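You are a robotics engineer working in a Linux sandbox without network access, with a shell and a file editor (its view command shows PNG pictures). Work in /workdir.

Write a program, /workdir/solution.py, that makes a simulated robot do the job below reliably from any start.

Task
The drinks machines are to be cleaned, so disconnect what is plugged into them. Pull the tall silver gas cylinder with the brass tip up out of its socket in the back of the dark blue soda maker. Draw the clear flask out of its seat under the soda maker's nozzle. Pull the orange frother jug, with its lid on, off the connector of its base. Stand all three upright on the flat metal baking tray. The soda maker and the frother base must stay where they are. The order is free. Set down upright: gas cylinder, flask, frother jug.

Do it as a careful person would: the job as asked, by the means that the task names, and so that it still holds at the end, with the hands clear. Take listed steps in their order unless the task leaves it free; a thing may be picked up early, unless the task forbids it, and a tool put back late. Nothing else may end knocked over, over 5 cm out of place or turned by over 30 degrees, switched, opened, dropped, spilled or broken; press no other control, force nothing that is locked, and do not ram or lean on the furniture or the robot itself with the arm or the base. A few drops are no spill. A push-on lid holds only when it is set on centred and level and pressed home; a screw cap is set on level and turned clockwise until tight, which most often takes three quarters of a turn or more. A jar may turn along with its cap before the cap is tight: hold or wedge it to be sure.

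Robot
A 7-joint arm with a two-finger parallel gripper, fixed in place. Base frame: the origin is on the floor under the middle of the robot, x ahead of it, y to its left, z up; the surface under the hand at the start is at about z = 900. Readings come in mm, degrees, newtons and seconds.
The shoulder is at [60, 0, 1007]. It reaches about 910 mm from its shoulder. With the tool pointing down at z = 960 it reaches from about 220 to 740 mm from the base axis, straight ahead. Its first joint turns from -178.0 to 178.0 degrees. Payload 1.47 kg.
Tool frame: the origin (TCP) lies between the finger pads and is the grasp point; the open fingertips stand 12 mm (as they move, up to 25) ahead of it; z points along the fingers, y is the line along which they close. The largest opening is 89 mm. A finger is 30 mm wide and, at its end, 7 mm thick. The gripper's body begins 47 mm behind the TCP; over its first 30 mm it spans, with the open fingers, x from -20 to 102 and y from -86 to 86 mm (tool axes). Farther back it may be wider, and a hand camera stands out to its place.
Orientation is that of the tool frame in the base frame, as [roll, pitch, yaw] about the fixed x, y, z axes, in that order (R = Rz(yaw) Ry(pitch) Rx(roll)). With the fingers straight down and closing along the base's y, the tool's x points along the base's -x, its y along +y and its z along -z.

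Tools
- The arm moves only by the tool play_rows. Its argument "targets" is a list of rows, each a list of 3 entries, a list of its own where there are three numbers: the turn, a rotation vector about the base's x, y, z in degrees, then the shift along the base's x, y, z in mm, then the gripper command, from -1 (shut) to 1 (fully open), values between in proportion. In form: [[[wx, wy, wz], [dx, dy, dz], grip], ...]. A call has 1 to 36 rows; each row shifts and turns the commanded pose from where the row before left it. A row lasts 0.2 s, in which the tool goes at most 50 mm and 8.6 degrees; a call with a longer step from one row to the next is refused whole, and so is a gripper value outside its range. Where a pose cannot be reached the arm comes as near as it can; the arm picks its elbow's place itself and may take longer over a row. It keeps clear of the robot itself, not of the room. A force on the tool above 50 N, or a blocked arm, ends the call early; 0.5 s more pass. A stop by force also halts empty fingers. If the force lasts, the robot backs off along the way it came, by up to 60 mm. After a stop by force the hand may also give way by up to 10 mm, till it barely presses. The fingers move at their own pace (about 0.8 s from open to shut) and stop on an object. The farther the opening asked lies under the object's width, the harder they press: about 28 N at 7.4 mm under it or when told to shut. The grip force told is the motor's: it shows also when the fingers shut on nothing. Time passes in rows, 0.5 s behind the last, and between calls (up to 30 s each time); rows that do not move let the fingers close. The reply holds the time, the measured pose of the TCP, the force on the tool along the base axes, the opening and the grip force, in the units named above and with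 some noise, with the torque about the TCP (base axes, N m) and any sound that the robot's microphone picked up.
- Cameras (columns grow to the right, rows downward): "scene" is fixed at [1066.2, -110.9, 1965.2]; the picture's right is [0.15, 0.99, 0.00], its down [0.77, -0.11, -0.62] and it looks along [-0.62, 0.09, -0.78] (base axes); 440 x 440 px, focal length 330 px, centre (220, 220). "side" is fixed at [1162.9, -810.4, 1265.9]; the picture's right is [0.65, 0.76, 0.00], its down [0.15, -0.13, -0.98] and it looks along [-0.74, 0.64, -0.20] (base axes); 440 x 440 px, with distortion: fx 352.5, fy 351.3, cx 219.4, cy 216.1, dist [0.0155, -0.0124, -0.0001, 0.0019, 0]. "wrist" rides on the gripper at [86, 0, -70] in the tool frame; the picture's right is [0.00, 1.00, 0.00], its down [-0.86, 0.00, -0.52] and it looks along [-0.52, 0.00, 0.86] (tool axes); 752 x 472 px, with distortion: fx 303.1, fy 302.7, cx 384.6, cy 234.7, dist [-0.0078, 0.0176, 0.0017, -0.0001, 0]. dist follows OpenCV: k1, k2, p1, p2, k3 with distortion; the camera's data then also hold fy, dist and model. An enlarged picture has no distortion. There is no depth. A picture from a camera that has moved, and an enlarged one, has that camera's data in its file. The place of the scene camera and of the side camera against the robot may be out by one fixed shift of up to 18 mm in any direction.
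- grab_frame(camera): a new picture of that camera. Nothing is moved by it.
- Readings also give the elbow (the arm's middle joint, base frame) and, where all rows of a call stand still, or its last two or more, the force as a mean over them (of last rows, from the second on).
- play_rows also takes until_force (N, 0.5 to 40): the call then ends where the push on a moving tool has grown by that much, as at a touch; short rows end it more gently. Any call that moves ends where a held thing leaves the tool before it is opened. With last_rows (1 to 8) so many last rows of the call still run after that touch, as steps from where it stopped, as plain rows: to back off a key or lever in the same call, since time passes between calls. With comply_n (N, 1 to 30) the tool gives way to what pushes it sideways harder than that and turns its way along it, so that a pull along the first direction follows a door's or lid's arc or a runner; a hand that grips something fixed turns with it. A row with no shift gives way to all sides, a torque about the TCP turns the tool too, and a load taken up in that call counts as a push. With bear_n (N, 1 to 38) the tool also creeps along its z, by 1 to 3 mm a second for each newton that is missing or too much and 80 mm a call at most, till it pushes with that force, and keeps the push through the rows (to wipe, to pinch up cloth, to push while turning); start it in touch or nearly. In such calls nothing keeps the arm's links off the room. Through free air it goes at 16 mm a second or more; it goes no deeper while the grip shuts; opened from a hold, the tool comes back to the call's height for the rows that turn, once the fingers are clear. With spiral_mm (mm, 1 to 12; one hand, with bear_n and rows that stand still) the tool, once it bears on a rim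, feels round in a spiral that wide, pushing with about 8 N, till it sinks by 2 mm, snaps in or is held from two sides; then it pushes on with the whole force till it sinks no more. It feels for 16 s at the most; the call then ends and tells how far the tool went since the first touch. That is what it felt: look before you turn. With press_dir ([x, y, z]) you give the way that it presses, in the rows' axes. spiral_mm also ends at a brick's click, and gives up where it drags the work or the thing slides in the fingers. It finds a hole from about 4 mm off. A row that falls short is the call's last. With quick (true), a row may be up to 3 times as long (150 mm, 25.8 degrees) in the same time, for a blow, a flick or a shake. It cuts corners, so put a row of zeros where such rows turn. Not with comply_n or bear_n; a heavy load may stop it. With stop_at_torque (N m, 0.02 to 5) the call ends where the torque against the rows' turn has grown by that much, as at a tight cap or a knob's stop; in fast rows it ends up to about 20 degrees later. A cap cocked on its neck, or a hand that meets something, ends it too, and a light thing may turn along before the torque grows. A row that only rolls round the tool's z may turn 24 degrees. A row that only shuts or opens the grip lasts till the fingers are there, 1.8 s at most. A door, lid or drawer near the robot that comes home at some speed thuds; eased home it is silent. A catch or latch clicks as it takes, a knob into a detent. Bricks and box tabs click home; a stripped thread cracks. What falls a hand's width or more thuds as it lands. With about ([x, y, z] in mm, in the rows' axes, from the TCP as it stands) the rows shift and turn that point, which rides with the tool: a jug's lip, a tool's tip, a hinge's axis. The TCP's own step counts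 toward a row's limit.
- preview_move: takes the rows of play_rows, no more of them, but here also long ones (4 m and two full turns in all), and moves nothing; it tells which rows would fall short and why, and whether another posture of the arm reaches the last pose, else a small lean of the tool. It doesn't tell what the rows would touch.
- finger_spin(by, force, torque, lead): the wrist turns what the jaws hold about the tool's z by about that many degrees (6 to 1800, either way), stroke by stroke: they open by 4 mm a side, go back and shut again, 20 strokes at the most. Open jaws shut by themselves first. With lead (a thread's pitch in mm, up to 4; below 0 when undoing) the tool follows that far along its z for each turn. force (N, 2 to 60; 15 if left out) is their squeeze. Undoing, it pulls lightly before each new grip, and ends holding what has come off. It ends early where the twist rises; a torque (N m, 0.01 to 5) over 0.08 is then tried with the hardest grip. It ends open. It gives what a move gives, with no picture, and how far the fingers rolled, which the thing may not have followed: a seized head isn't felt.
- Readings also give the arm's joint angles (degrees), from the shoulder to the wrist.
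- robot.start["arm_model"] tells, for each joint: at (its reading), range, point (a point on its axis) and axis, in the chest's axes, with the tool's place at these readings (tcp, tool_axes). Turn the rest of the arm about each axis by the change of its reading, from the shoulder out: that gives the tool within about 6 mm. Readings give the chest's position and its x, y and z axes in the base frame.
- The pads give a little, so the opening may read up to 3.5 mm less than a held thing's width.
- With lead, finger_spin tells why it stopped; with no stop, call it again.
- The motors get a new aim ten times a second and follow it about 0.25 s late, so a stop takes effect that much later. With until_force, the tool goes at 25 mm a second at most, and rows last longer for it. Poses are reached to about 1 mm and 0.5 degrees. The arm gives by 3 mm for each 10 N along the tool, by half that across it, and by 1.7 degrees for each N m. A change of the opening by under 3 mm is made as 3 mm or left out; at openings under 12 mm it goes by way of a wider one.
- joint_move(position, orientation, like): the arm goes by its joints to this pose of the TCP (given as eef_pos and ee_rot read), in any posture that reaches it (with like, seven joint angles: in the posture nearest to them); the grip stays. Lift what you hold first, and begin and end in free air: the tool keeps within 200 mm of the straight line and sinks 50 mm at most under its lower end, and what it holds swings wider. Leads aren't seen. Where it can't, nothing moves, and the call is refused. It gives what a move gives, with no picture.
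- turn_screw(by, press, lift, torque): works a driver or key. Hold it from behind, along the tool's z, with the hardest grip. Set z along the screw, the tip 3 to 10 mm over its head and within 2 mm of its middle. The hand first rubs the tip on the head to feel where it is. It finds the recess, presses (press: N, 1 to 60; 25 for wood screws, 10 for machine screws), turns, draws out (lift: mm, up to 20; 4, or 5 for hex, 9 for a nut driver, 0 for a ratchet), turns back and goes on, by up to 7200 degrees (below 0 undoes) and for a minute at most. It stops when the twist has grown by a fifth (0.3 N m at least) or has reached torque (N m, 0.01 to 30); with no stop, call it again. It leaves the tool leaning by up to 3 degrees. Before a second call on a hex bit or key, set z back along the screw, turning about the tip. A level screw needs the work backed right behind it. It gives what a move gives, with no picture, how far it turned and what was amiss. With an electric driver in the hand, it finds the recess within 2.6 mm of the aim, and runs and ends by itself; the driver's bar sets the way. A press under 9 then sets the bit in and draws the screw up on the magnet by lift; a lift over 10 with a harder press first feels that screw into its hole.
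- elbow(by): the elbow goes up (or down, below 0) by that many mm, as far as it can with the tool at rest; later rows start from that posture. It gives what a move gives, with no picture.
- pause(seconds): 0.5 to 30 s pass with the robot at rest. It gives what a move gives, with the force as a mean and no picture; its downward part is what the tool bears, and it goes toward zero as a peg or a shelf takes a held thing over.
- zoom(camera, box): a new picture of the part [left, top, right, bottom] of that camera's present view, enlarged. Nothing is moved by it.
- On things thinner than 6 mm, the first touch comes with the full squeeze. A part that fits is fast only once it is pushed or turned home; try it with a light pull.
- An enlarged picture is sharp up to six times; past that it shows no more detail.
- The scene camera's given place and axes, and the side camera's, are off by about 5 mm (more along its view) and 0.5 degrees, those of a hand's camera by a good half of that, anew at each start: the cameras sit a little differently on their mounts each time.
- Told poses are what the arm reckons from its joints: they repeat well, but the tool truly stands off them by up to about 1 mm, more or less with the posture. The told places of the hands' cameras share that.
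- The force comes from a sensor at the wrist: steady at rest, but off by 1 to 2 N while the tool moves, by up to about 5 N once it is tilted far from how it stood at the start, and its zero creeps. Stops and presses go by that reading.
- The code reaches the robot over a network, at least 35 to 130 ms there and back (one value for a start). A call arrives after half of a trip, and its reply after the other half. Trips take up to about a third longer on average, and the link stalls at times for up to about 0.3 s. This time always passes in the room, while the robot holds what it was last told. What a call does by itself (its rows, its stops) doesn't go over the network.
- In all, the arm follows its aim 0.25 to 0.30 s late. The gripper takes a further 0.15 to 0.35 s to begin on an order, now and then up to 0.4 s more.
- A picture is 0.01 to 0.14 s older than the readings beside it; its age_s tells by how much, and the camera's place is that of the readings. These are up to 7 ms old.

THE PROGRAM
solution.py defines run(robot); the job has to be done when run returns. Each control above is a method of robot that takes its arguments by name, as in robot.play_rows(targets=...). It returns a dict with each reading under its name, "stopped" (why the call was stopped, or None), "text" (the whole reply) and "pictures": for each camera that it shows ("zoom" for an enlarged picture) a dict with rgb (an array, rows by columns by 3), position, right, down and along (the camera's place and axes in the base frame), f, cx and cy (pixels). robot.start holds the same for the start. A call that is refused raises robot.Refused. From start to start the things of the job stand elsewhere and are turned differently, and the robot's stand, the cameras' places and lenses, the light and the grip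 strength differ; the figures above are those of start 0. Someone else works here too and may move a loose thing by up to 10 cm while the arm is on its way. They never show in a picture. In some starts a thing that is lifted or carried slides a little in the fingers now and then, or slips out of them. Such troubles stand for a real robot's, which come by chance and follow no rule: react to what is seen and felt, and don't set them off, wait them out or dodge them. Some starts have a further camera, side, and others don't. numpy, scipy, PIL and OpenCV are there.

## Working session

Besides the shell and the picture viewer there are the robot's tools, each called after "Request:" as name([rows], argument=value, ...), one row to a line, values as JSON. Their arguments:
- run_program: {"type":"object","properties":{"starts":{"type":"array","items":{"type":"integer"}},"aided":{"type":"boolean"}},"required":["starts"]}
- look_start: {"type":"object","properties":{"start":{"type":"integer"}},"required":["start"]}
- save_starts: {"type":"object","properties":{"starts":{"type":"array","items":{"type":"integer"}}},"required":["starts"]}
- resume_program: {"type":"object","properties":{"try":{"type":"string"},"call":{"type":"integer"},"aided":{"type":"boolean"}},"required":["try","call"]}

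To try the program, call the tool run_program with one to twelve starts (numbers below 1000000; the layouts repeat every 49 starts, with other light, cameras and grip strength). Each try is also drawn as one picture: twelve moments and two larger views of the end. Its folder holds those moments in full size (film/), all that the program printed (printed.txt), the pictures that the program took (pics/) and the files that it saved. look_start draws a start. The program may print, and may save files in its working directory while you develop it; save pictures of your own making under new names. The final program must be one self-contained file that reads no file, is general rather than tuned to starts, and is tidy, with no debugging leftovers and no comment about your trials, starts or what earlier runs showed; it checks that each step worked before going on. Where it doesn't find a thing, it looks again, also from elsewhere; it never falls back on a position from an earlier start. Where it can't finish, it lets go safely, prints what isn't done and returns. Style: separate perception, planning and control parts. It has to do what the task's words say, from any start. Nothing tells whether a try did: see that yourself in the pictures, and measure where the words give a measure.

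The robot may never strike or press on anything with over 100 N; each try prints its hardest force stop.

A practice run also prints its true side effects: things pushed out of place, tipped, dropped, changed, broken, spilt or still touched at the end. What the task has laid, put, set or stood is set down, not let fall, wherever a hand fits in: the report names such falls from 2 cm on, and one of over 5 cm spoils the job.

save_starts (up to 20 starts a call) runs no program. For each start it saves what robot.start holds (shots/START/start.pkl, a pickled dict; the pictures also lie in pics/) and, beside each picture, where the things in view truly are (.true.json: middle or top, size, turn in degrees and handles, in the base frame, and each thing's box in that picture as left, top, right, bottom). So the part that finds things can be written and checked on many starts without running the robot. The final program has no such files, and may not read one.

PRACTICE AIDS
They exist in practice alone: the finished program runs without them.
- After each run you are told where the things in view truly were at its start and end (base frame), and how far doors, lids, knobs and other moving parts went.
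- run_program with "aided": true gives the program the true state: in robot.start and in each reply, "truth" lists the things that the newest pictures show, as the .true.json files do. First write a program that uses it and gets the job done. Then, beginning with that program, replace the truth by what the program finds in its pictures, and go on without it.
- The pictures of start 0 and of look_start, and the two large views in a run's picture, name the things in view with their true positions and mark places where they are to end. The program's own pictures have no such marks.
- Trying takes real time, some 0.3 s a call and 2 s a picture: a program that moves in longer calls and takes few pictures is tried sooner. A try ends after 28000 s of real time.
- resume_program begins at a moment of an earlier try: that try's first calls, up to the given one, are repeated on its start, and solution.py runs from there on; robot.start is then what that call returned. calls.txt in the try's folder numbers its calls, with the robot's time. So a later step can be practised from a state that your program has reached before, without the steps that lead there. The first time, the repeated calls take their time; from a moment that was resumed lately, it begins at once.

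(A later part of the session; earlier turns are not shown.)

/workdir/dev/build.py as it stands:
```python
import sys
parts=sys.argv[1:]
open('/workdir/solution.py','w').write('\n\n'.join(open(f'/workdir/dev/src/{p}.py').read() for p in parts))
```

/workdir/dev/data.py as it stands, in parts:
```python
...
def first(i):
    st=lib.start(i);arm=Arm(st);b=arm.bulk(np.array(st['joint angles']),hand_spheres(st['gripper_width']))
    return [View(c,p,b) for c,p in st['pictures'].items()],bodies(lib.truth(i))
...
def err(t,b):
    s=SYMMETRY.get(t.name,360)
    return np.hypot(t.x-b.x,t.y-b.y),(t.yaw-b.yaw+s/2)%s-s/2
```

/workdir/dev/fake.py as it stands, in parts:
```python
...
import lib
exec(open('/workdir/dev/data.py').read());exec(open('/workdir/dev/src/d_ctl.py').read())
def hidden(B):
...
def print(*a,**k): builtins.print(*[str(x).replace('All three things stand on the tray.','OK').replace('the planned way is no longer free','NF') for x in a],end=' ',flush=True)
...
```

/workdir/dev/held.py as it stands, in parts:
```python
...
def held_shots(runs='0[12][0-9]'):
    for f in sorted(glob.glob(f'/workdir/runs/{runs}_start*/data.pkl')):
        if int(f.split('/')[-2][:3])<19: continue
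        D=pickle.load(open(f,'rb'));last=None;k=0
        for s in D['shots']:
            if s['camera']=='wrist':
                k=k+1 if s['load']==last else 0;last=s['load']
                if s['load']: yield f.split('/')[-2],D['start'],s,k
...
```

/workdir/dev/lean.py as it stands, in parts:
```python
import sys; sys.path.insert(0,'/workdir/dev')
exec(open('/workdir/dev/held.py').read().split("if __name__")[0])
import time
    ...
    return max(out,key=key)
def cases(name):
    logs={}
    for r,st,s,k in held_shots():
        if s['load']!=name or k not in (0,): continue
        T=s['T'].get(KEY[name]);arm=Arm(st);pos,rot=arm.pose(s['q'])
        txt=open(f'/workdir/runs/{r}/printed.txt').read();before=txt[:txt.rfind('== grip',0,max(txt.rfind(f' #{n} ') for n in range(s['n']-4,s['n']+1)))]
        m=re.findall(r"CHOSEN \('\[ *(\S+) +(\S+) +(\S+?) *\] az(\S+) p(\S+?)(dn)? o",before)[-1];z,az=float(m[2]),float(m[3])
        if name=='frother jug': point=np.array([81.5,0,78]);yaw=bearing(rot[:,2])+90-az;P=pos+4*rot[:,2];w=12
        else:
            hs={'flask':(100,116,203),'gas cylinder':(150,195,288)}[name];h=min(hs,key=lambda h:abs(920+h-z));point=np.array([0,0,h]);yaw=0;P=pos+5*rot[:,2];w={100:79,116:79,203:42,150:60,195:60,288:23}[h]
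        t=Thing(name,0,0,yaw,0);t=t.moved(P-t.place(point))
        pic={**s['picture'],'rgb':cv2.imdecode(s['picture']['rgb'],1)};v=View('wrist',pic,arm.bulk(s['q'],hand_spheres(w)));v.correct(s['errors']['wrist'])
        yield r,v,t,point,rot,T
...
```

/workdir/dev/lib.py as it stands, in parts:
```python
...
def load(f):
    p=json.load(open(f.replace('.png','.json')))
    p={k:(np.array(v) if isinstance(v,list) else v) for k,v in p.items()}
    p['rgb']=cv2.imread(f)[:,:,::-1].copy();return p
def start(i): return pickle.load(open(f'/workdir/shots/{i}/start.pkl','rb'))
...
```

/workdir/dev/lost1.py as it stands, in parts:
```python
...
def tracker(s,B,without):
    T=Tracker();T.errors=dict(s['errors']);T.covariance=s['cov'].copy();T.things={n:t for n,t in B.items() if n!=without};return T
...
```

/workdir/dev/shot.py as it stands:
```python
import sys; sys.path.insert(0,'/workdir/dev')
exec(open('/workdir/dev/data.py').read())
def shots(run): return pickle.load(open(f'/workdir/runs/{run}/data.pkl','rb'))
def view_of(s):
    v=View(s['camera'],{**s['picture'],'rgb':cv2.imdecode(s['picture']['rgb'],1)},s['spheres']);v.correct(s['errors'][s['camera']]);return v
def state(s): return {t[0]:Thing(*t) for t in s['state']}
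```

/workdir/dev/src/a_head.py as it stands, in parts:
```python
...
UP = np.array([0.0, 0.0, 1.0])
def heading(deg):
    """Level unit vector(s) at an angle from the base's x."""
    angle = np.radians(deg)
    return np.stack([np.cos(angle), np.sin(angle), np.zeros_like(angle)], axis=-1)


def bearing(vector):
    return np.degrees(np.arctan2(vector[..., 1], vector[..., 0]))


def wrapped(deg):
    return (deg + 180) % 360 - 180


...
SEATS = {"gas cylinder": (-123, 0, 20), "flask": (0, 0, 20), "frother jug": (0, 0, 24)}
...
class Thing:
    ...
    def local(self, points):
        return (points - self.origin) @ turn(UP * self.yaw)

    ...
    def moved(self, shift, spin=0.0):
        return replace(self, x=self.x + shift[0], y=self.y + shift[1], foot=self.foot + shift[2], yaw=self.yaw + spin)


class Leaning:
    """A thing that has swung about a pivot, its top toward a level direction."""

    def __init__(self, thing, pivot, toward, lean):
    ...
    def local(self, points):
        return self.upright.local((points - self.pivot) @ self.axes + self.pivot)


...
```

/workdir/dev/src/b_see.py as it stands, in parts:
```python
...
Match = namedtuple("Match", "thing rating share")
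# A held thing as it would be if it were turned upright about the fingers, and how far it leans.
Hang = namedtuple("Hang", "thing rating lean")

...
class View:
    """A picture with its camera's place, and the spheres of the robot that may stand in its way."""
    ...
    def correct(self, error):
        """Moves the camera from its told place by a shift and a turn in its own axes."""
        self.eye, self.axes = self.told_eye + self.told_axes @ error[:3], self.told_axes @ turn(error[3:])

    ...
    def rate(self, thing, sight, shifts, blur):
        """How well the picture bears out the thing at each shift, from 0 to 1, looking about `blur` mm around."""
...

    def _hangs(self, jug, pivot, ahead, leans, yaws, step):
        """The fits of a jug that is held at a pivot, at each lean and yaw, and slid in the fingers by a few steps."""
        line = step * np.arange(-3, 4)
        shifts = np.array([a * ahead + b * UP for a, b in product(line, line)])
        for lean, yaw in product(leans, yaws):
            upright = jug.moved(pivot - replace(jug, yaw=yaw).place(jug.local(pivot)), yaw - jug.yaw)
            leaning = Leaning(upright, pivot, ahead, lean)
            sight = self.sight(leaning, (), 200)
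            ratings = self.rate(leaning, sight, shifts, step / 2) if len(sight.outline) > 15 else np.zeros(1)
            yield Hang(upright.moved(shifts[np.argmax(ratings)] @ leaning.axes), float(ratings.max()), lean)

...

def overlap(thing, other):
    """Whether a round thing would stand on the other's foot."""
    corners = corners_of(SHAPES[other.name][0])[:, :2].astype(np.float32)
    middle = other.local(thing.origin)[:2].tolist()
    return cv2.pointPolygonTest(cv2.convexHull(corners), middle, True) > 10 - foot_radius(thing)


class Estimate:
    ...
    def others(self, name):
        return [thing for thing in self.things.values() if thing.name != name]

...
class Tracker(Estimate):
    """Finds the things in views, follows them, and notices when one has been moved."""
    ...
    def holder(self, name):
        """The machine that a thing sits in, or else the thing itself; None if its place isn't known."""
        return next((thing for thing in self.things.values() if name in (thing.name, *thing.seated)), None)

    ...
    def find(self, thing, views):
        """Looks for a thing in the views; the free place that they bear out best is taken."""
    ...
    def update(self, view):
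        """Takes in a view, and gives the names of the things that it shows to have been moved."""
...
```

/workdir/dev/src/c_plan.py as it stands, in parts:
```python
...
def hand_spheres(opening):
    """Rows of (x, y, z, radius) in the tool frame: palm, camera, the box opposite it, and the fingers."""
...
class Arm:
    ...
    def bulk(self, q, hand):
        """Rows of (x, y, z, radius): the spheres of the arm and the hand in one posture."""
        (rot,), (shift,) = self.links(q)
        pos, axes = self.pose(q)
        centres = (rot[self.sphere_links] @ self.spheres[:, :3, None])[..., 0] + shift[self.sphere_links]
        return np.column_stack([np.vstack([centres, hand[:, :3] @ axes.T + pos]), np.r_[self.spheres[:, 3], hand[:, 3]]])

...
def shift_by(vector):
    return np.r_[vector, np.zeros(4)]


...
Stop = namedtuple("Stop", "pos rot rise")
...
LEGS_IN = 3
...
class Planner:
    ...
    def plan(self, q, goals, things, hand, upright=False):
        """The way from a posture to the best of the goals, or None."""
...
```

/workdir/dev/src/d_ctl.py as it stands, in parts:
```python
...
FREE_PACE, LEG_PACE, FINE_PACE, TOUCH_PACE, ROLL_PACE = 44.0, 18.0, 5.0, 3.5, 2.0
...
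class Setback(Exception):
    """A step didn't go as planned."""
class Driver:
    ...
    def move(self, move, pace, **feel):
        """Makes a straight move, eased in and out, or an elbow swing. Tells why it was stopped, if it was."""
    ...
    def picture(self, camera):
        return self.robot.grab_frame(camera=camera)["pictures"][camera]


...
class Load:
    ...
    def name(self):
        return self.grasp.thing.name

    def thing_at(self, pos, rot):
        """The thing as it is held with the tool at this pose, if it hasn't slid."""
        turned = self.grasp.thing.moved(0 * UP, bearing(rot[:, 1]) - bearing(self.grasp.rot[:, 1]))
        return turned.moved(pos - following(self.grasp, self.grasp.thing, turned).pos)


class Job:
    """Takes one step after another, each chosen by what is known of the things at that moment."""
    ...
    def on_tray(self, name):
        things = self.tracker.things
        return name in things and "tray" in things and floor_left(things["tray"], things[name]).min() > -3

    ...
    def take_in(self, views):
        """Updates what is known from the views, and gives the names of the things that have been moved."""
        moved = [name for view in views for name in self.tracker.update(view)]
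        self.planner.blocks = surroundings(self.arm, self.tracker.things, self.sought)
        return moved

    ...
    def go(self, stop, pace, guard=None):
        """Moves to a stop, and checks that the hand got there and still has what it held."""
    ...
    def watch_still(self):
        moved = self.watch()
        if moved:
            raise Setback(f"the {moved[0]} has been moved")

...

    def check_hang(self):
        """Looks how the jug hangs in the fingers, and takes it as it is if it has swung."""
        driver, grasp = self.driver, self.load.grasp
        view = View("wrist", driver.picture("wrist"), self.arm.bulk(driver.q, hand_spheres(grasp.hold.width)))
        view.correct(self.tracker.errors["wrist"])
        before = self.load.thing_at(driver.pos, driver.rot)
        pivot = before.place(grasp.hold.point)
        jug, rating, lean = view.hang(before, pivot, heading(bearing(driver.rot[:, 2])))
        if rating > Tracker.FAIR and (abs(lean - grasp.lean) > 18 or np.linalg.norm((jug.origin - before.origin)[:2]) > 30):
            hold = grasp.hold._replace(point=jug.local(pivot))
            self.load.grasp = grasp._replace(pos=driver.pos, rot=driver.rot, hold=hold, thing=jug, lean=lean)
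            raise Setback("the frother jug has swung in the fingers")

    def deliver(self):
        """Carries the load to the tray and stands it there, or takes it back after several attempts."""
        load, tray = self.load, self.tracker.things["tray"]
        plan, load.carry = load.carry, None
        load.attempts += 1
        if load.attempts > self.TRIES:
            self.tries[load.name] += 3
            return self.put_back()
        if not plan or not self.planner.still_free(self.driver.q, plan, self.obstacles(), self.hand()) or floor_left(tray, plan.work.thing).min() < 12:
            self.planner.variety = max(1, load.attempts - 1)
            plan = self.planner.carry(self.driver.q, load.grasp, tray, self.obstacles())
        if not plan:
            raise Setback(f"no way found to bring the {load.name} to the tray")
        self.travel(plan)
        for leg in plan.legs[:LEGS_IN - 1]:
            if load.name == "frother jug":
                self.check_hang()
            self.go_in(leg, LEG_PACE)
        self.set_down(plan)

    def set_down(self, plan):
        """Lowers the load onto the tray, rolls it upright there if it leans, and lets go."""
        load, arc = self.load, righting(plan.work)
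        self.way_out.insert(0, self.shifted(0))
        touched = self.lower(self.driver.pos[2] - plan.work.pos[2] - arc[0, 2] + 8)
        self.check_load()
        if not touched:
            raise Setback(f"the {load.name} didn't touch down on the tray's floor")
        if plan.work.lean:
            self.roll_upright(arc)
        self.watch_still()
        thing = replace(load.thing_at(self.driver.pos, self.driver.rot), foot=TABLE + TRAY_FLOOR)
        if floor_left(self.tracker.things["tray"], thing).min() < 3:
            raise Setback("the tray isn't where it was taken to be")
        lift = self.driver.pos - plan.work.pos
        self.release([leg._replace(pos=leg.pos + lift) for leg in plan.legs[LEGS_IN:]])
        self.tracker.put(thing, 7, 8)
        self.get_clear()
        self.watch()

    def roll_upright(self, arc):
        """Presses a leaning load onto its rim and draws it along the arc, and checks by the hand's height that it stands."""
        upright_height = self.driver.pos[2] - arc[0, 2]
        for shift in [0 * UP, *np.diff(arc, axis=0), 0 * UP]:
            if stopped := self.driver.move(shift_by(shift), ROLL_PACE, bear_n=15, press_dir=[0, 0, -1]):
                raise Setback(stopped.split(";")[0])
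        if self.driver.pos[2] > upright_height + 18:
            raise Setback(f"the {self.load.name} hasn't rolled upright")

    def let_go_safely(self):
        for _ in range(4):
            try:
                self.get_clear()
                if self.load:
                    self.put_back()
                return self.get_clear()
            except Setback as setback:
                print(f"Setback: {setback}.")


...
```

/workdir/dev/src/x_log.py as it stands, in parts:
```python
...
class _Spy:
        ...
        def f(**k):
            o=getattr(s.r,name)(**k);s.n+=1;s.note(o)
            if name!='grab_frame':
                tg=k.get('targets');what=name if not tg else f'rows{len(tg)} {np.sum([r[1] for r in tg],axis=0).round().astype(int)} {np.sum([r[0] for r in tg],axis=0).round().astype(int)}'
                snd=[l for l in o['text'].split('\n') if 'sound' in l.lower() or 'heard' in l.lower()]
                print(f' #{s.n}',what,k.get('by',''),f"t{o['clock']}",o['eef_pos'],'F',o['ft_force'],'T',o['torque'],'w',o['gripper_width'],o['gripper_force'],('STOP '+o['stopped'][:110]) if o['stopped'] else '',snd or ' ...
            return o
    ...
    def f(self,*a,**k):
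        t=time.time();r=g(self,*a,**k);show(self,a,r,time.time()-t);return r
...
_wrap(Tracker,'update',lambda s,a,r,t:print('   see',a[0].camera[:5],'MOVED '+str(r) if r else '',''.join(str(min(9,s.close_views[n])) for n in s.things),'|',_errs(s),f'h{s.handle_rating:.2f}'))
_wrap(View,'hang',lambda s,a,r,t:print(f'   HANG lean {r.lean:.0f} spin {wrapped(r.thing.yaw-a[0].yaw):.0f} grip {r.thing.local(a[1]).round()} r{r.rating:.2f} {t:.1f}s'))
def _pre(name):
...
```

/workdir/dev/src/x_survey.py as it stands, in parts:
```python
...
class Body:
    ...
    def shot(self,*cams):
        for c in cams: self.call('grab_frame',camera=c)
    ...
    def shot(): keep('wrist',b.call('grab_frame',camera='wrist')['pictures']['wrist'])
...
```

Request:
resume_program(try="022_start53", call=31, aided=true)

```text
start 53: the program ran to its end; ended at 188 s after 43 calls; force stops 0; side effects: none; picture: runs/024_start53/film.png
truly, at the start (base frame, mm): gas cylinder middle [640.0, 326.0, 1073.0], turned -77.0 degrees; baking tray middle [570.0, -408.0, 909.0], turned -90.0 degrees; soda flask middle [521.0, 298.0, 1028.0], turned -77.0 degrees; frother jug middle [560.0, 522.0, 987.0], turned 90.0 degrees; soda maker middle [573.0, 310.0, 1075.0], turned -77.0 degrees; milk frother base middle [577.0, 500.0, 915.0], turned 90.0 degrees; gas key middle [521.0, 298.0, 1228.0], slid to -0.0 (shut 0.0, open 3.0); soda maker head middle [524.0, 298.0, 1197.0], slid to 0.4 (shut 0.0, open 30.0); frother lid middle [560.0, 500.0, 1057.0], turned 90.0 degrees; citrus press lever middle [472.0, -71.0, 1428.0], turned to -0.0 degrees (shut 0.0, open 105.0); citrus press ram middle [550.0, -120.0, 1209.0], slid to -0.0 (shut 0.0, open 85.0); lever citrus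 press middle [535.0, -120.0, 1095.0], turned 90.0 degrees; lettuce heart leaf middle [640.0, 85.0, 911.0], turned 90.0 degrees; salad plate middle [670.0, 85.0, 910.0], turned 90.0 degrees
truly, at the end (base frame, mm): gas cylinder middle [640.0, 326.0, 1073.0], turned -77.0 degrees; baking tray middle [566.0, -407.0, 909.0], turned -91.0 degrees; soda flask middle [521.0, 298.0, 1028.0], turned -77.0 degrees; frother jug middle [485.0, -511.0, 966.0], turned 133.0 degrees; soda maker middle [573.0, 310.0, 1075.0], turned -77.0 degrees; milk frother base middle [577.0, 500.0, 915.0], turned 90.0 degrees; frother lid middle [501.0, -526.0, 1037.0], turned 134.0 degrees; dinner fork middle [510.0, -657.0, 901.0], turned -89.0 degrees; lever citrus press middle [535.0, -120.0, 1095.0], turned 90.0 degrees; citrus press ram middle [550.0, -120.0, 1209.0], slid to -0.0 (shut 0.0, open 85.0); dinner plate middle [550.0, -800.0, 910.0], turned 180.0 degrees
truly, parts that move: gas key slides from 0 (shut) to 3 (open) mm: -0 at the start, -0 to -0 on the way, -0 at the end; soda maker head slides from 0 (shut) to 30 (open) mm: 0.4 at the start, 0.4 to 0.4 on the way, 0.4 at the end; citrus press lever turns from 0 (shut) to 105 (open) degrees: -0 at the start, -0 to -0 on the way, -0 at the end; citrus press ram slides from 0 (shut) to 85 (open) mm: -0 at the start, -0 to -0 on the way, -0 at the end
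```

```bash
cd /workdir && grep -v "see " runs/024_start53/printed.txt | cut -c1-170 | sed -n 20,60p
```

```text
   HELD [ 28.  -1. -66.] tilt 60 yaw 179
== lower [93s]
 #17 pause  t131.1 [579.9, -543.6, 1110.2] F [-0.2, 0.0, -3.8] T [0.06, 0.11, 0.01] w 12.0 27.9  
 #18 rows23 [  0   0 -58] [0 0 0]  t135.8 [580.5, -543.2, 1058.0] F [0.1, 0.1, -2.8] T [0.06, 0.1, -0.03] w 12.0 27.9 STOP stopped in row 20: the force on the tool change
 #19 rows2 [ 0  0 -1] [0 0 0]  t136.8 [580.5, -543.2, 1058.0] F [-0.3, 0.2, -1.4] T [0.08, 0.15, -0.02] w 12.0 28.2  
 #20 pause  t137.9 [580.4, -543.2, 1058.0] F [-0.2, 0.3, -0.3] T [0.05, 0.13, -0.03] w 12.0 28.2  
 #21 rows2 [ 0  0 -1] [0 0 0]  t139.0 [580.3, -543.0, 1057.9] F [-0.1, 0.2, 1.6] T [0.04, 0.13, -0.03] w 12.0 27.4  
 #22 pause  t140.1 [580.2, -543.0, 1057.9] F [0.0, 0.0, 2.8] T [0.03, 0.12, -0.02] w 12.0 27.8  
 #23 rows2 [0 0 0] [0 0 0]  t141.1 [579.7, -542.8, 1057.6] F [0.3, 0.1, 7.4] T [-0.03, 0.0, -0.02] w 12.0 28.5  
 #24 rows20 [-25  13  -3] [0 0 0]  t145.7 [554.6, -528.8, 1053.7] F [0.6, 0.0, 10.9] T [-0.18, -0.29, -0.02] w 11.5 28.1  
 #25 rows20 [-25  13  -8] [0 0 0]  t150.4 [529.3, -515.4, 1042.7] F [-2.8, 1.8, 10.5] T [-0.1, -0.16, -0.03] w 11.5 27.7  
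 #26 rows20 [-23  12 -13] [0 0 0]  t155.0 [506.4, -504.4, 1014.9] F [-2.4, 1.4, 4.6] T [-0.11, -0.18, -0.02] w 11.5 28.1  
 #27 rows20 [-20  11 -17] [0 0 0]  t159.6 [486.4, -493.5, 975.0] F [-0.2, 0.0, 10.0] T [-0.13, -0.2, -0.03] w 11.5 28.1  
 #28 rows20 [-17   9 -21] [0 0 0]  t164.2 [469.6, -484.8, 939.2] F [-0.9, 0.6, -0.1] T [0.02, 0.09, -0.02] w 11.5 28.5  
 #29 rows20 [-13   7 -25] [0 0 0]  t168.9 [458.6, -478.0, 938.1] F [4.6, -2.4, 12.1] T [-0.08, -0.19, 0.0] w 11.5 27.8  
 #30 rows2 [0 0 0] [0 0 0]  t169.9 [458.5, -478.0, 938.1] F [4.5, -2.3, 10.9] T [-0.06, -0.17, 0.01] w 11.5 27.4  
   HELD [41. -4. 26.] tilt 43 yaw 175
 #33 rows3 [0 0 0] [0 0 0]  t173.3 [458.5, -478.0, 938.5] F [0.0, -0.4, 0.2] T [0.03, 0.03, 0.0] w 25.9 0.1  
   TRUTH frother jug [486.0, -509.0, 963.0] 134.0 -> [477.0, -515.0, 960.0] 110.0 tilt 56
 #34 rows4 [-32  16  22] [1 1 0]  t174.6 [450.4, -474.1, 934.3] F [-0.4, 0.2, 1.1] T [0.05, -0.02, 0.03] w 25.9 1.2 STOP stopped in row 2: the force on the tool changed b
Setback: stopped in row 2: the force on the tool changed by as much as was asked.
   TRUTH frother jug [477.0, -515.0, 960.0] 110.0 -> [452.0, -512.0, 969.0] 104.0 tilt 43
 #35 rows3 [-23  12  26] [0 0 0]  t176.8 [426.8, -462.1, 959.2] F [0.8, -0.7, -0.9] T [0.05, 0.05, -0.01] w 25.9 0.5  
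   TRUTH frother jug [452.0, -512.0, 969.0] 104.0 -> [485.0, -511.0, 966.0] 133.0 tilt 0
 #36 rows3 [-11   8  24] [0 0 0]  t178.5 [415.5, -453.0, 983.6] F [0.1, 0.0, 0.2] T [0.0, 0.04, -0.04] w 25.9 0.1  
 #37 rows6 [ 7  3 75] [0 0 0]  t182.2 [422.9, -450.7, 1057.9] F [0.0, -0.1, 0.0] T [0.0, 0.02, -0.02] w 25.9 0.0  
== inspect tray [282s]
  PLAN 87 goals m  0s
 #38 rows7 [-53  80 185] [ 1  1 17]  t184.5 [368.8, -370.8, 1243.3] F [0.3, -0.1, -0.2] T [-0.01, 0.0, -0.02] w 25.9 0.1  
== inspect tray [289s]
  PLAN 73 goals m  0s
 #41 rows6 [  36  -96 -109] [ 1 -6 30]  t187.9 [404.9, -467.1, 1133.9] F [-0.1, -0.2, 0.0] T [-0.02, -0.02, -0.01] w 25.9 0.0  
Not done: flask, gas cylinder not stood on the tray.
END 297s                                                                                                                                                                  
```

```bash
cd /workdir && python3 - <<'E'
def sub(f,a,b,n=1):
    s=open(f).read();assert s.count(a)==n,(f,a,s.count(a));open(f,'w').write(s.replace(a,b))
def between(f,a,b,new):
    s=open(f).read();i=s.index(a);j=s.index(b,i);open(f,'w').write(s[:i]+new+s[j:])
H,S,P,C=(f'dev/src/{x}.py' for x in ('a_head','b_see','c_plan','d_ctl'))
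sub(S,'''# A held thing as it would be if it were turned upright about the fingers, and how far it leans.
Hang = namedtuple("Hang", "thing rating lean")''','''# A held thing as it would be if it were turned upright about the point that it is held by, and how far it leans.
Hang = namedtuple("Hang", "thing point lean rating")''')
between(S,'    def _hangs(','def overlap(','''    def _hangs(self, jug, point, ahead, leans, yaws, step):
        """The fits of a jug that is held by a point of its handle, at each lean and yaw, and slid in the fingers by a few steps."""
        line, pivot = step * np.arange(-3, 4), jug.place(point)
        shifts = np.array([a * ahead + b * UP for a, b in product(line, line)])
        for lean, yaw in product(leans, yaws):
            leaning = Leaning(replace(jug, yaw=yaw).held(point, pivot), pivot, ahead, lean)
            sight = self.sight(leaning, (), 200)
            ratings = self.rate(leaning, sight, shifts, step / 2) if len(sight.outline) > 15 else np.zeros(1)
            shift = shifts[np.argmax(ratings)]
            slid = np.r_[point[:2], leaning.local(pivot - shift)[2]]
            yield Hang(leaning.upright.held(slid, leaning.place(slid) + shift), slid, lean, float(ratings.max()))

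    def hang(self, jug, point, ahead):
        """How the jug hangs from fingers that point `ahead`: its handle can roll between them and swing as on a hinge."""
        yaws, near = bearing(-ahead) + np.arange(-105, 106, 15), np.arange(-2, 3)
        found = sorted(self._hangs(jug, point, ahead, range(-30, 81, 10), yaws, 6), key=lambda hang: -hang.rating)[:3]
        for step in (3, 1.5):
            found = [max(self._hangs(jug, point, ahead, lean + step * near, jug.yaw + step * near, step), key=lambda hang: hang.rating)
                     for jug, point, lean, _ in found]
        return max(found, key=lambda hang: hang.rating)


''')
sub(H,'''yaw=self.yaw + spin)
''','''yaw=self.yaw + spin)

    def held(self, point, at):
        """The thing shifted so that a point of its own frame lies at a place."""
        return self.moved(at - self.place(point))
''')
between(C,'    def check_hang(self):','    def deliver(self):','''    def check_hang(self):
        """Looks how the jug, which only its handle holds, hangs in the fingers; if it has swung it is taken as it now is."""
        driver, grasp = self.driver, self.load.grasp
        if grasp.thing.name != "frother jug":
            return
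        view = View("wrist", driver.picture("wrist"), self.arm.bulk(driver.q, hand_spheres(grasp.hold.width)))
        view.correct(self.tracker.errors["wrist"])
        before = self.load.thing_at(driver.pos, driver.rot)
        jug, point, lean, rating = view.hang(before, grasp.hold.point, heading(bearing(driver.rot[:, 2])))
        if rating > Tracker.GOOD and (abs(lean - grasp.lean) > 18 or np.linalg.norm((jug.origin - before.origin)[:2]) > 30):
            self.load.grasp = grasp._replace(pos=driver.pos, rot=driver.rot, hold=grasp.hold._replace(point=point), thing=jug, lean=lean)
            raise Setback("the frother jug has swung in the fingers")

''')
sub(C,'''        for leg in plan.legs[:LEGS_IN - 1]:
            if load.name == "frother jug":
                self.check_hang()
''','''        self.check_hang()
        for leg in plan.legs[:LEGS_IN - 1]:
''')
sub(C,'''        if plan.work.lean:
            self.roll_upright(arc)
        self.watch_still()
''','''        self.roll_upright(arc)
        self.check_hang()
        self.watch_still()
''')
between(C,'    def roll_upright(self, arc):','    def let_go_safely','''    def roll_upright(self, arc):
        """Draws a leaning load along its arc. Where that is nearly level, the rim is pressed down lest it slide along."""
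        end = self.driver.pos - arc[0] + 4 * UP
        for shift, place in zip(np.diff(arc, axis=0), arc[1:]):
            if -shift[2] > 0.35 * np.linalg.norm(shift):
                self.go(Stop(end + place, self.driver.rot, 0), TOUCH_PACE, 25)
            elif stopped := self.driver.move(shift_by(shift), ROLL_PACE, bear_n=15, press_dir=[0, 0, -1]):
                raise Setback(stopped.split(";")[0])
        self.load.grasp = self.load.grasp._replace(lean=0.0)

''')
sub('dev/src/x_log.py','grip {r.thing.local(a[1]).round()}','z {r.point[2]:.0f} off {(r.thing.origin-a[0].origin).round()}')
sub('dev/lean.py',"or k not in (0,): continue","or k not in KS: continue")
sub('dev/lean.py',"def cases(name):","def cases(name,KS=(0,)):")
E
cat > dev/lean2.py <<'E'
import sys; sys.path.insert(0,'/workdir/dev')
exec(open('/workdir/dev/lean.py').read().split("if __name__=='__main__':\n    name")[0])
R=[]
for r,v,t,point,rot,T in cases('frother jug',range(5)):
    h=v.hang(t,point,heading(bearing(rot[:,2])));off=np.linalg.norm((h.thing.origin-t.origin)[:2]);R.append((abs(abs(h.lean)-T.get('tilt',0)),off,h.rating))
    if R[-1][0]>7 or off>18 or h.rating<0.45: print(f"{r[1:3]}/{r[9:]} T{T.get('tilt')} {h.lean:.0f},{wrapped(h.thing.yaw-t.yaw):.0f} z{h.point[2]:.0f} off{off:.0f} {h.rating:.2f};",end=' ',flush=True)
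print(len(R),np.percentile(R,[5,50,95],axis=0))
E
python3 dev/lean2.py; python3 dev/build.py a_head b_see c_plan d_ctl x_log x_resume
```

```text
19/9 T10 11,8 z78 off19 0.62; 20/0 T12 10,4 z89 off21 0.53; 20/0 T11 12,6 z82 off19 0.52; 20/14 T16 16,18 z82 off36 0.65; 20/14 T16 16,16 z81 off37 0.64; 20/14 T17 18,20 z84 off43 0.65; 20/17 T12 12,8 z84 off25 0.64; 20/17 T13 13,9 z85 off32 0.64; 20/17 T12 12,10 z80 off32 0.62; 20/19 T14 16,10 z78 off25 0.59; 21/21 T16 17,14 z79 off23 0.62; 21/21 T16 16,14 z79 off24 0.57; 22/53 T61 62,83 z71 off111 0.59; 22/53 T63 64,82 z69 off109 0.61; 22/53 T61 63,83 z70 off112 0.61; 22/53 T63 63,83 z72 off112 0.59; 22/53 T64 64,84 z71 off113 0.55; Traceback (most recent call last):
  File "/workdir/dev/lean2.py", line 4, in <module>
    for r,v,t,point,rot,T in cases('frother jug',range(5)):
                             ~~~~~^^^^^^^^^^^^^^^^^^^^^^^^
  File "<string>", line 33, in cases
IndexError: list index out of range
```

Request:
resume_program(try="022_start53", call=31, aided=true)

```text
start 53: the program ran to its end; ended at 180 s after 38 calls; force stops 0; side effects: none; picture: runs/025_start53/film.png
truly, at the start (base frame, mm): gas cylinder middle [640.0, 326.0, 1073.0], turned -77.0 degrees; baking tray middle [570.0, -408.0, 909.0], turned -90.0 degrees; soda flask middle [521.0, 298.0, 1028.0], turned -77.0 degrees; frother jug middle [560.0, 522.0, 987.0], turned 90.0 degrees; soda maker middle [573.0, 310.0, 1075.0], turned -77.0 degrees; milk frother base middle [577.0, 500.0, 915.0], turned 90.0 degrees; gas key middle [521.0, 298.0, 1228.0], slid to -0.0 (shut 0.0, open 3.0); soda maker head middle [524.0, 298.0, 1197.0], slid to 0.4 (shut 0.0, open 30.0); frother lid middle [560.0, 500.0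, 1057.0], turned 90.0 degrees; citrus press lever middle [472.0, -71.0, 1428.0], turned to -0.0 degrees (shut 0.0, open 105.0); citrus press ram middle [550.0, -120.0, 1209.0], slid to -0.0 (shut 0.0, open 85.0); lever citrus press middle [535.0, -120.0, 1095.0], turned 90.0 degrees; lettuce heart leaf middle [640.0, 85.0, 911.0], turned 90.0 degrees; salad plate middle [670.0, 85.0, 910.0], turned 90.0 degrees
truly, at the end (base frame, mm): gas cylinder middle [640.0, 326.0, 1073.0], turned -77.0 degrees; baking tray middle [570.0, -408.0, 909.0], turned -90.0 degrees; soda flask middle [521.0, 298.0, 1028.0], turned -77.0 degrees; frother jug middle [531.0, -496.0, 966.0], turned 113.0 degrees; soda maker middle [573.0, 310.0, 1075.0], turned -77.0 degrees; milk frother base middle [577.0, 500.0, 915.0], turned 90.0 degrees; frother lid middle [540.0, -516.0, 1037.0], turned 102.0 degrees; citrus press ram middle [550.0, -120.0, 1209.0], slid to -0.0 (shut 0.0, open 85.0); lever citrus press middle [535.0, -120.0, 1095.0], turned 90.0 degrees; citrus press lever middle [472.0, -71.0, 1428.0], turned to -0.0 degrees (shut 0.0, open 105.0)
truly, parts that move: gas key slides from 0 (shut) to 3 (open) mm: -0 at the start, -0 to -0 on the way, -0 at the end; soda maker head slides from 0 (shut) to 30 (open) mm: 0.4 at the start, 0.4 to 0.4 on the way, 0.4 at the end; citrus press lever turns from 0 (shut) to 105 (open) degrees: -0 at the start, -0 to -0 on the way, -0 at the end; citrus press ram slides from 0 (shut) to 85 (open) mm: -0 at the start, -0 to -0 on the way, -0 at the end
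```

```bash
cd /workdir && grep -v "see " runs/025_start53/printed.txt | cut -c1-150 | head -60
```

```text
== deliver [1s]
  PLAN 48 goals m [ 582. -451.  983.] az-37 p32 o26 c8 0s
 #1 rows3 [-39   8 -58] [ 0  0 10]  t112.2 [582.3, -451.2, 1129.2] F [-0.1, -0.2, -3.4] T [0.12, 0.15, 0.01] w 12.0 27.7  
   HELD [ 27.  -0. -66.] tilt 60 yaw -180
   HELD [ 27.  -0. -66.] tilt 60 yaw -180
   HANG lean 63 spin 83 z 68 off [111.  17.  -1.] r0.62 0.6s
Setback: the frother jug has swung in the fingers.
 #5 rows6 [13  1 74] [0 0 0]  t117.6 [595.4, -450.5, 1203.2] F [0.1, 0.3, -3.7] T [0.07, 0.13, -0.05] w 12.0 27.6  
== deliver [39s]
  PLAN 39 goals m [ 508. -440.  984.] az-67 p32 o26 c8 0s
 #6 rows6 [-41 -97  -1] [  0   0 -30]  t121.5 [553.1, -547.3, 1201.8] F [-0.1, 0.1, -3.7] T [0.14, 0.08, -0.01] w 12.0 27.7  
   HELD [ 28.   0. -66.] tilt 60 yaw -180
   HELD [ 28.   0. -66.] tilt 60 yaw -180
   HANG lean 63 spin -0 z 67 off [-0.  1.  2.] r0.54 0.8s
 #10 rows7 [  5 -12 -92] [0 0 0]  t127.3 [558.1, -560.5, 1109.6] F [-0.1, 0.0, -3.5] T [0.17, 0.08, 0.01] w 12.0 28.3  
   HELD [ 27.   1. -66.] tilt 60 yaw -180
== lower [83s]
 #13 pause  t129.0 [558.2, -560.3, 1110.0] F [0.0, 0.1, -3.7] T [0.14, 0.09, 0.0] w 12.0 27.4  
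 #14 rows23 [  0   0 -58] [0 0 0]  t133.8 [558.7, -560.3, 1057.4] F [0.1, -0.2, -1.9] T [0.09, 0.03, 0.01] w 12.0 27.7 STOP stopped in row 21: the for
 #15 rows2 [ 0  0 -1] [0 0 0]  t134.9 [558.7, -560.4, 1057.4] F [0.1, 0.1, -0.6] T [0.15, 0.07, 0.0] w 12.0 27.9  
 #16 pause  t136.0 [558.7, -560.3, 1057.4] F [0.1, 0.1, 0.2] T [0.12, 0.07, 0.0] w 12.0 28.4  
 #17 rows2 [ 0  0 -1] [0 0 0]  t137.0 [558.6, -560.2, 1057.4] F [0.0, 0.0, 2.4] T [0.13, 0.08, -0.01] w 12.0 28.6  
 #18 pause  t138.1 [558.6, -560.1, 1057.4] F [0.1, -0.1, 2.7] T [0.09, 0.06, -0.01] w 12.0 28.1  
 #19 rows18 [-10  24  -2] [0 0 0]  t142.3 [548.3, -535.0, 1054.4] F [0.4, -0.9, 9.8] T [-0.31, -0.08, -0.02] w 11.5 27.9  
 #20 rows18 [-10  24  -7] [0 0 0]  t146.6 [539.8, -509.6, 1045.1] F [-0.4, 2.1, 10.6] T [-0.25, -0.06, -0.04] w 11.5 27.8  
 #21 rows9 [-10  19  -3] [0 0 0]  t149.0 [528.2, -493.4, 1034.4] F [0.5, -1.0, 1.5] T [-0.21, -0.06, -0.02] w 11.5 27.7  
 #22 rows10 [-7 23 -8] [0 0 0]  t151.7 [521.4, -471.0, 1026.1] F [0.6, -1.1, 0.5] T [-0.28, -0.06, -0.05] w 11.5 27.6  
 #23 rows11 [ -7  17 -19] [0 0 0]  t154.5 [513.4, -453.3, 1007.2] F [0.4, -0.5, 0.7] T [-0.18, -0.05, -0.04] w 11.5 27.8  
 #24 rows10 [ -5  13 -22] [0 0 0]  t157.2 [508.0, -439.7, 985.2] F [-0.5, 1.4, 1.6] T [-0.16, -0.04, -0.03] w 11.5 27.9  
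   HELD [ 62.  -0. -17.] tilt 2 yaw -180
   HANG lean 2 spin -0 z 63 off [-2.  6.  5.] r0.72 0.7s
   HELD [ 63.  -1. -17.] tilt 2 yaw -180
 #28 rows3 [0 0 0] [0 0 0]  t161.2 [508.1, -440.2, 985.6] F [0.3, -0.1, 0.1] T [0.04, 0.05, -0.02] w 25.9 0.1  
 #29 rows4 [-14  33  22] [0 0 0]  t163.5 [494.5, -406.5, 1006.4] F [0.3, 0.0, 0.1] T [0.04, 0.05, -0.04] w 25.9 0.0  
 #30 rows2 [-2  2 12] [0 0 0]  t164.7 [492.8, -404.8, 1018.1] F [0.1, 0.0, 0.2] T [0.04, 0.03, -0.02] w 25.9 0.0  
== inspect tray [218s]
  PLAN 76 goals m  0s
 #33 rows22 [-153  -46  184] [ 80 -44 -83]  t171.3 [340.4, -451.1, 1202.3] F [0.1, -0.5, -0.2] T [0.06, 0.0, 0.02] w 25.9 0.1  
== inspect tray [231s]
  PLAN 71 goals m  0s
 #36 rows31 [66 25 82] [-102  -14  144]  t179.9 [405.8, -425.7, 1284.0] F [-0.1, -0.1, 0.3] T [-0.02, 0.02, -0.01] w 25.9 0.1  
Not done: flask, gas cylinder not stood on the tray.
END 251s                                                                                                                                              
```

```bash
cd /workdir && python3 - <<'E'
def sub(f,a,b,n=1):
    s=open(f).read();assert s.count(a)==n,(f,a,s.count(a));open(f,'w').write(s.replace(a,b))
C='dev/src/d_ctl.py'
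sub(C,'def check_hang(self):','def check_hang(self, degrees, mm):')
sub(C,'''if rating > Tracker.GOOD and (abs(lean - grasp.lean) > 18 or np.linalg.norm((jug.origin - before.origin)[:2]) > 30):''','''if rating > Tracker.FAIR and (abs(lean - grasp.lean) > degrees or np.linalg.norm((jug.origin - before.origin)[:2]) > mm):''')
sub(C,'''        self.check_hang()
        for leg''','''        self.check_hang(18, 30)
        for leg''')
sub(C,'''        self.check_hang()
        self.watch_still()''','''        self.check_hang(24, 50)
        self.watch_still()''')
sub('dev/held.py','if int(f.split(\'/\')[-2][:3])<19: continue','if not 19<=int(f.split(\'/\')[-2][:3])<=22: continue')
E
python3 dev/lean2.py | tail -c 600; head -30 dev/t_first.py; head -30 dev/lost1.py
```

```text
11,8 z78 off19 0.62; 20/0 T12 10,4 z89 off21 0.53; 20/0 T11 12,6 z82 off19 0.52; 20/14 T16 16,18 z82 off36 0.65; 20/14 T16 16,16 z81 off37 0.64; 20/14 T17 18,20 z84 off43 0.65; 20/17 T12 12,8 z84 off25 0.64; 20/17 T13 13,9 z85 off32 0.64; 20/17 T12 12,10 z80 off32 0.62; 20/19 T14 16,10 z78 off25 0.59; 21/21 T16 17,14 z79 off23 0.62; 21/21 T16 16,14 z79 off24 0.57; 22/53 T61 62,83 z71 off111 0.59; 22/53 T63 64,82 z69 off109 0.61; 22/53 T61 63,83 z70 off112 0.61; 22/53 T63 63,83 z72 off112 0.59; 22/53 T64 64,84 z71 off113 0.55; 127 [[ 0.    0.9   0.51]
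 [ 1.    8.45  0.58]
 [ 3.   36.56  0.64]]
exec(open('/workdir/dev/data.py').read())
import time
def show(K,B): return ' | '.join(f'{n[-4:]} '+(f'{err(K.things[n],b)[0]:4.1f} {err(K.things[n],b)[1]:5.1f} d{K.doubt(n):4.1f}' if n in K.things else 'MISS') for n,b in B.items())
def begin(V,B):
    K=Tracker();V=sorted(V,key=lambda v:v.camera)
    for n,b in B.items(): K.find(Thing(n,0,0,seated=b.seated),V)
    return K,[(v.camera[:2],{n[-4:]:r[:3] for n,r in K.update(v).items() if r!='seen' or v.camera=='wrist'}) for v in V]
if __name__=='__main__':
  for i in map(int,sys.argv[1:]):
    V,B=first(i);t0=time.time()
    if i%2: V=[v for v in V if v.camera!='side']
    K,R=begin(V,B)
    print(f'{i:2d}',show(K,B),' '.join(c+':'+','.join(k+('' if x=='see' else '='+x) for k,x in r.items()) for c,r in R if r),f'{time.time()-t0:.0f}s',flush=True)
exec(open('/workdir/dev/rate1.py').read().split("if __name__")[0])
import time
def tracker(s,B,without):
    T=Tracker();T.errors=dict(s['errors']);T.covariance=s['cov'].copy();T.things={n:t for n,t in B.items() if n!=without};return T
for a in sys.argv[1:]:
    run,*rest=a.split(',');L=list(shots(run))
    if rest:
        n,name,x,y=rest;name=[k for k in HOLDS if name in k][0];S=[l for l in L if int(n)<=l[0]['n']<=int(n)+2];T=tracker(*S[0][:2],name)
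        print(run,[l[0]['camera'] for l in S],T.find(Thing(name,float(x),float(y)),[l[2]() for l in S]),T.things.get(name));continue
    S=L[-2:];B=S[0][1];o=run
    for name in HOLDS:
        T=tracker(*S[0][:2],name);t=time.time();r=T.find(B[name].moved((70,-60,0)),[l[2]() for l in S])
        o+=f' | {name[-3:]} {r and np.linalg.norm(T.things[name].origin-B[name].origin).round()}'
        T=tracker(*S[0][:2],None);T.things={n:t for n,t in B.items()};keep=T.things.pop(name);r=T.find(Thing(name,520,90),[l[2]() for l in S]);o+=f' fp {r and T.things[name].origin.round()}'
    print(o,flush=True)
```

```bash
cd /workdir && cat dev/both.sh; cat > dev/t_first.py <<'E'
exec(open('/workdir/dev/data.py').read())
for i in map(int,sys.argv[1:]):
    V,B=first(i)
    if i%2: V=[v for v in V if v.camera!='side']
    K=Tracker();V=sorted(V,key=lambda v:v.camera)
    for n in ('tray','citrus press','soda maker','frother base'): K.find(Thing(n,0,0,seated=B[n].seated),V)
    R=[x for v in V for x in K.update(v)]
    print(f'{i}:',' '.join((f'{err(K.things[n],b)[0]:.0f}/{err(K.things[n],b)[1]:.0f}' if n in K.things else 'MISS') for n,b in B.items()),R or '',end='; ',flush=True)
E
cat > dev/replay.py <<'E'
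exec(open('/workdir/dev/shot.py').read())
for run in sys.argv[1:]:
    D=shots(run);hr=0;o=[]
    for s in D['shots'][3:]:
        if not s['state']: continue
        T=Tracker();T.errors=dict(s['errors']);T.covariance=s['cov'].copy();T.things=state(s);T.handle_rating=hr
        before=T.holder('frother jug');m=T.update(view_of(s));hr=T.handle_rating;after=T.holder('frother jug')
        if m: o.append(f"#{s['n']}{s['camera'][:2]} MOVED {m}")
        if before and abs(wrapped(after.yaw-before.yaw))>12: o.append(f"#{s['n']} {after.name[-4:]} yaw {before.yaw:.0f}->{after.yaw:.0f}(T{s['T']['frother jug']['yaw']:.0f})")
    print(run,*o,flush=True)
E
(python3 dev/t_first.py $(seq 0 22) $(seq 24 29) > /tmp/f.txt 2>&1 &) ; timeout 570 python3 dev/replay.py 022_start51 022_start66 022_start67 022_start50 022_start55 022_start56; cat /tmp/f.txt
```

```text
#!/bin/bash
# both.sh script ids... : runs on two cores
export OMP_NUM_THREADS=1 OPENBLAS_NUM_THREADS=1
s=$1; shift; a=(); b=(); k=0
for i in "$@"; do if ((k++%2)); then b+=($i); else a+=($i); fi; done
timeout 560 python3 $s "${a[@]}" > /tmp/a.txt 2>&1 &
timeout 560 python3 $s "${b[@]}" > /tmp/b.txt 2>&1; wait
cat /tmp/a.txt /tmp/b.txt
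022_start51 #21 base yaw 149->90(T90)
022_start66 #94wr MOVED ['frother jug'] #94  jug yaw 50->63(T60)
022_start67
022_start50
022_start55
022_start56 #9 base yaw 124->90(T90)
0: 0/-0 1/28 2/-0 2/-0 ; 1: 3/-0 5/-1 4/-0 3/0 ; 2: 3/-1 3/-0 6/-0 2/0 ; 3: 4/-0 4/52 4/0 3/-0 ; 4: 7/0 7/-1 5/-0 6/0 ; 5: 3/0 4/1 4/0 5/1 ; 6: 4/-1 4/178 4/0 2/-1 ; 7: 5/-0 6/152 2/0 2/0 ; 8: 3/0 2/1 3/0 4/0 ; 9: 6/-0 6/-1 4/-0 3/-0 ; 10: 2/-0 2/0 5/-0 3/1 ; 11: 1/0 2/89 2/0 2/1 ; 
```

```bash
cd /workdir && cat > dev/src/x_perturb.py <<'E'
def _shift(job,name,d,spin):
    t=job.tracker;old=t.things[name];new=old.moved(np.r_[d,0.0],spin);print('   PERTURB',name,d,spin)
    for r in t.others(name):
        if name=='tray' and r.name in SEATS and job.on_tray(r.name): t.things[r.name]=r.moved(new.place(old.local(r.origin))-r.origin,spin)
    t.things[name]=new;job.take_in([])
_find,_fetch,_init0=Tracker.find,Job.fetch,Job.__init__
_S=dict(kind=0,fetches=0,finds=0)
def _i(self,robot):
    _S['kind']=int(robot.start['eef_pos'][0]*10)%3;print('   KIND',_S['kind']);_init0(self,robot)
def _f(self,thing,views):
    _S['finds']+=1
    if _S['finds']<=4 and thing.name==('tray','soda maker','frother base')[_S['kind']]: print('   PERTURB unfound',thing.name);return False
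    return _find(self,thing,views)
def _fe(self,name):
    _S['fetches']+=1;k=_S['kind']
    if _S['fetches']==1 and k==0: _shift(self,'frother base',(-30,-45),0)
    if _S['fetches']==1 and k==1: _shift(self,'tray',(-60,-70),8)
    if _S['fetches']==2 and k==2: _shift(self,'tray',(-80,-50),-8)
    if _S['fetches']==3 and k==1: _shift(self,'soda maker',(-40,30),6)
    return _fetch(self,name)
Tracker.find,Job.fetch,Job.__init__=_f,_fe,_i
E
sleep 200; cat /tmp/f.txt; python3 dev/build.py a_head b_see c_plan d_ctl x_log x_perturb; python3 - <<'E'
import pickle
print([(i,int(pickle.load(open(f'/workdir/shots/{i}/start.pkl','rb'))['eef_pos'][0]*10)%3) for i in range(23)])
E
```

```text
0: 0/-0 1/28 2/-0 2/-0 ; 1: 3/-0 5/-1 4/-0 3/0 ; 2: 3/-1 3/-0 6/-0 2/0 ; 3: 4/-0 4/52 4/0 3/-0 ; 4: 7/0 7/-1 5/-0 6/0 ; 5: 3/0 4/1 4/0 5/1 ; 6: 4/-1 4/178 4/0 2/-1 ; 7: 5/-0 6/152 2/0 2/0 ; 8: 3/0 2/1 3/0 4/0 ; 9: 6/-0 6/-1 4/-0 3/-0 ; 10: 2/-0 2/0 5/-0 3/1 ; 11: 1/0 2/89 2/0 2/1 ; 12: 3/-1 3/72 3/-0 4/-0 ; 13: 4/-0 3/1 6/-0 5/-0 ; 14: 4/0 4/-0 4/-0 4/-1 ; 15: 6/0 4/-1 7/0 6/0 ; 16: 2/0 3/0 0/0 1/-0 ; 17: 3/0 3/-1 4/0 2/0 ; 18: 0/0 2/-6 1/0 1/1 ; 19: 4/1 4/11 4/1 3/-0 ; 20: 3/0 3/-0 8/-1 5/2 ; 21: 3/-0 3/0 4/-0 3/0 ; 22: 0/2 2/0 6/-0 3/0 ; 24: 4/-0 5/-0 2/-0 2/0 ; 25: 2/-0 1/1 4/-0 2/-0 ; 26: 2/0 2/56 5/0 3/0 ; 27: 3/-0 2/1 10/-1 4/-0 ; 28: 3/-0 3/-1 6/-0 5/0 ; 29: 3/0 2/1 6/0 6/1 ; [(0, 0), (1, 1), (2, 0), (3, 0), (4, 1), (5, 1), (6, 0), (7, 0), (8, 2), (9, 1), (10, 0), (11, 1), (12, 0), (13, 0), (14, 2), (15, 2), (16, 2), (17, 2), (18, 1), (19, 0), (20, 1), (21, 1), (22, 0)]
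```

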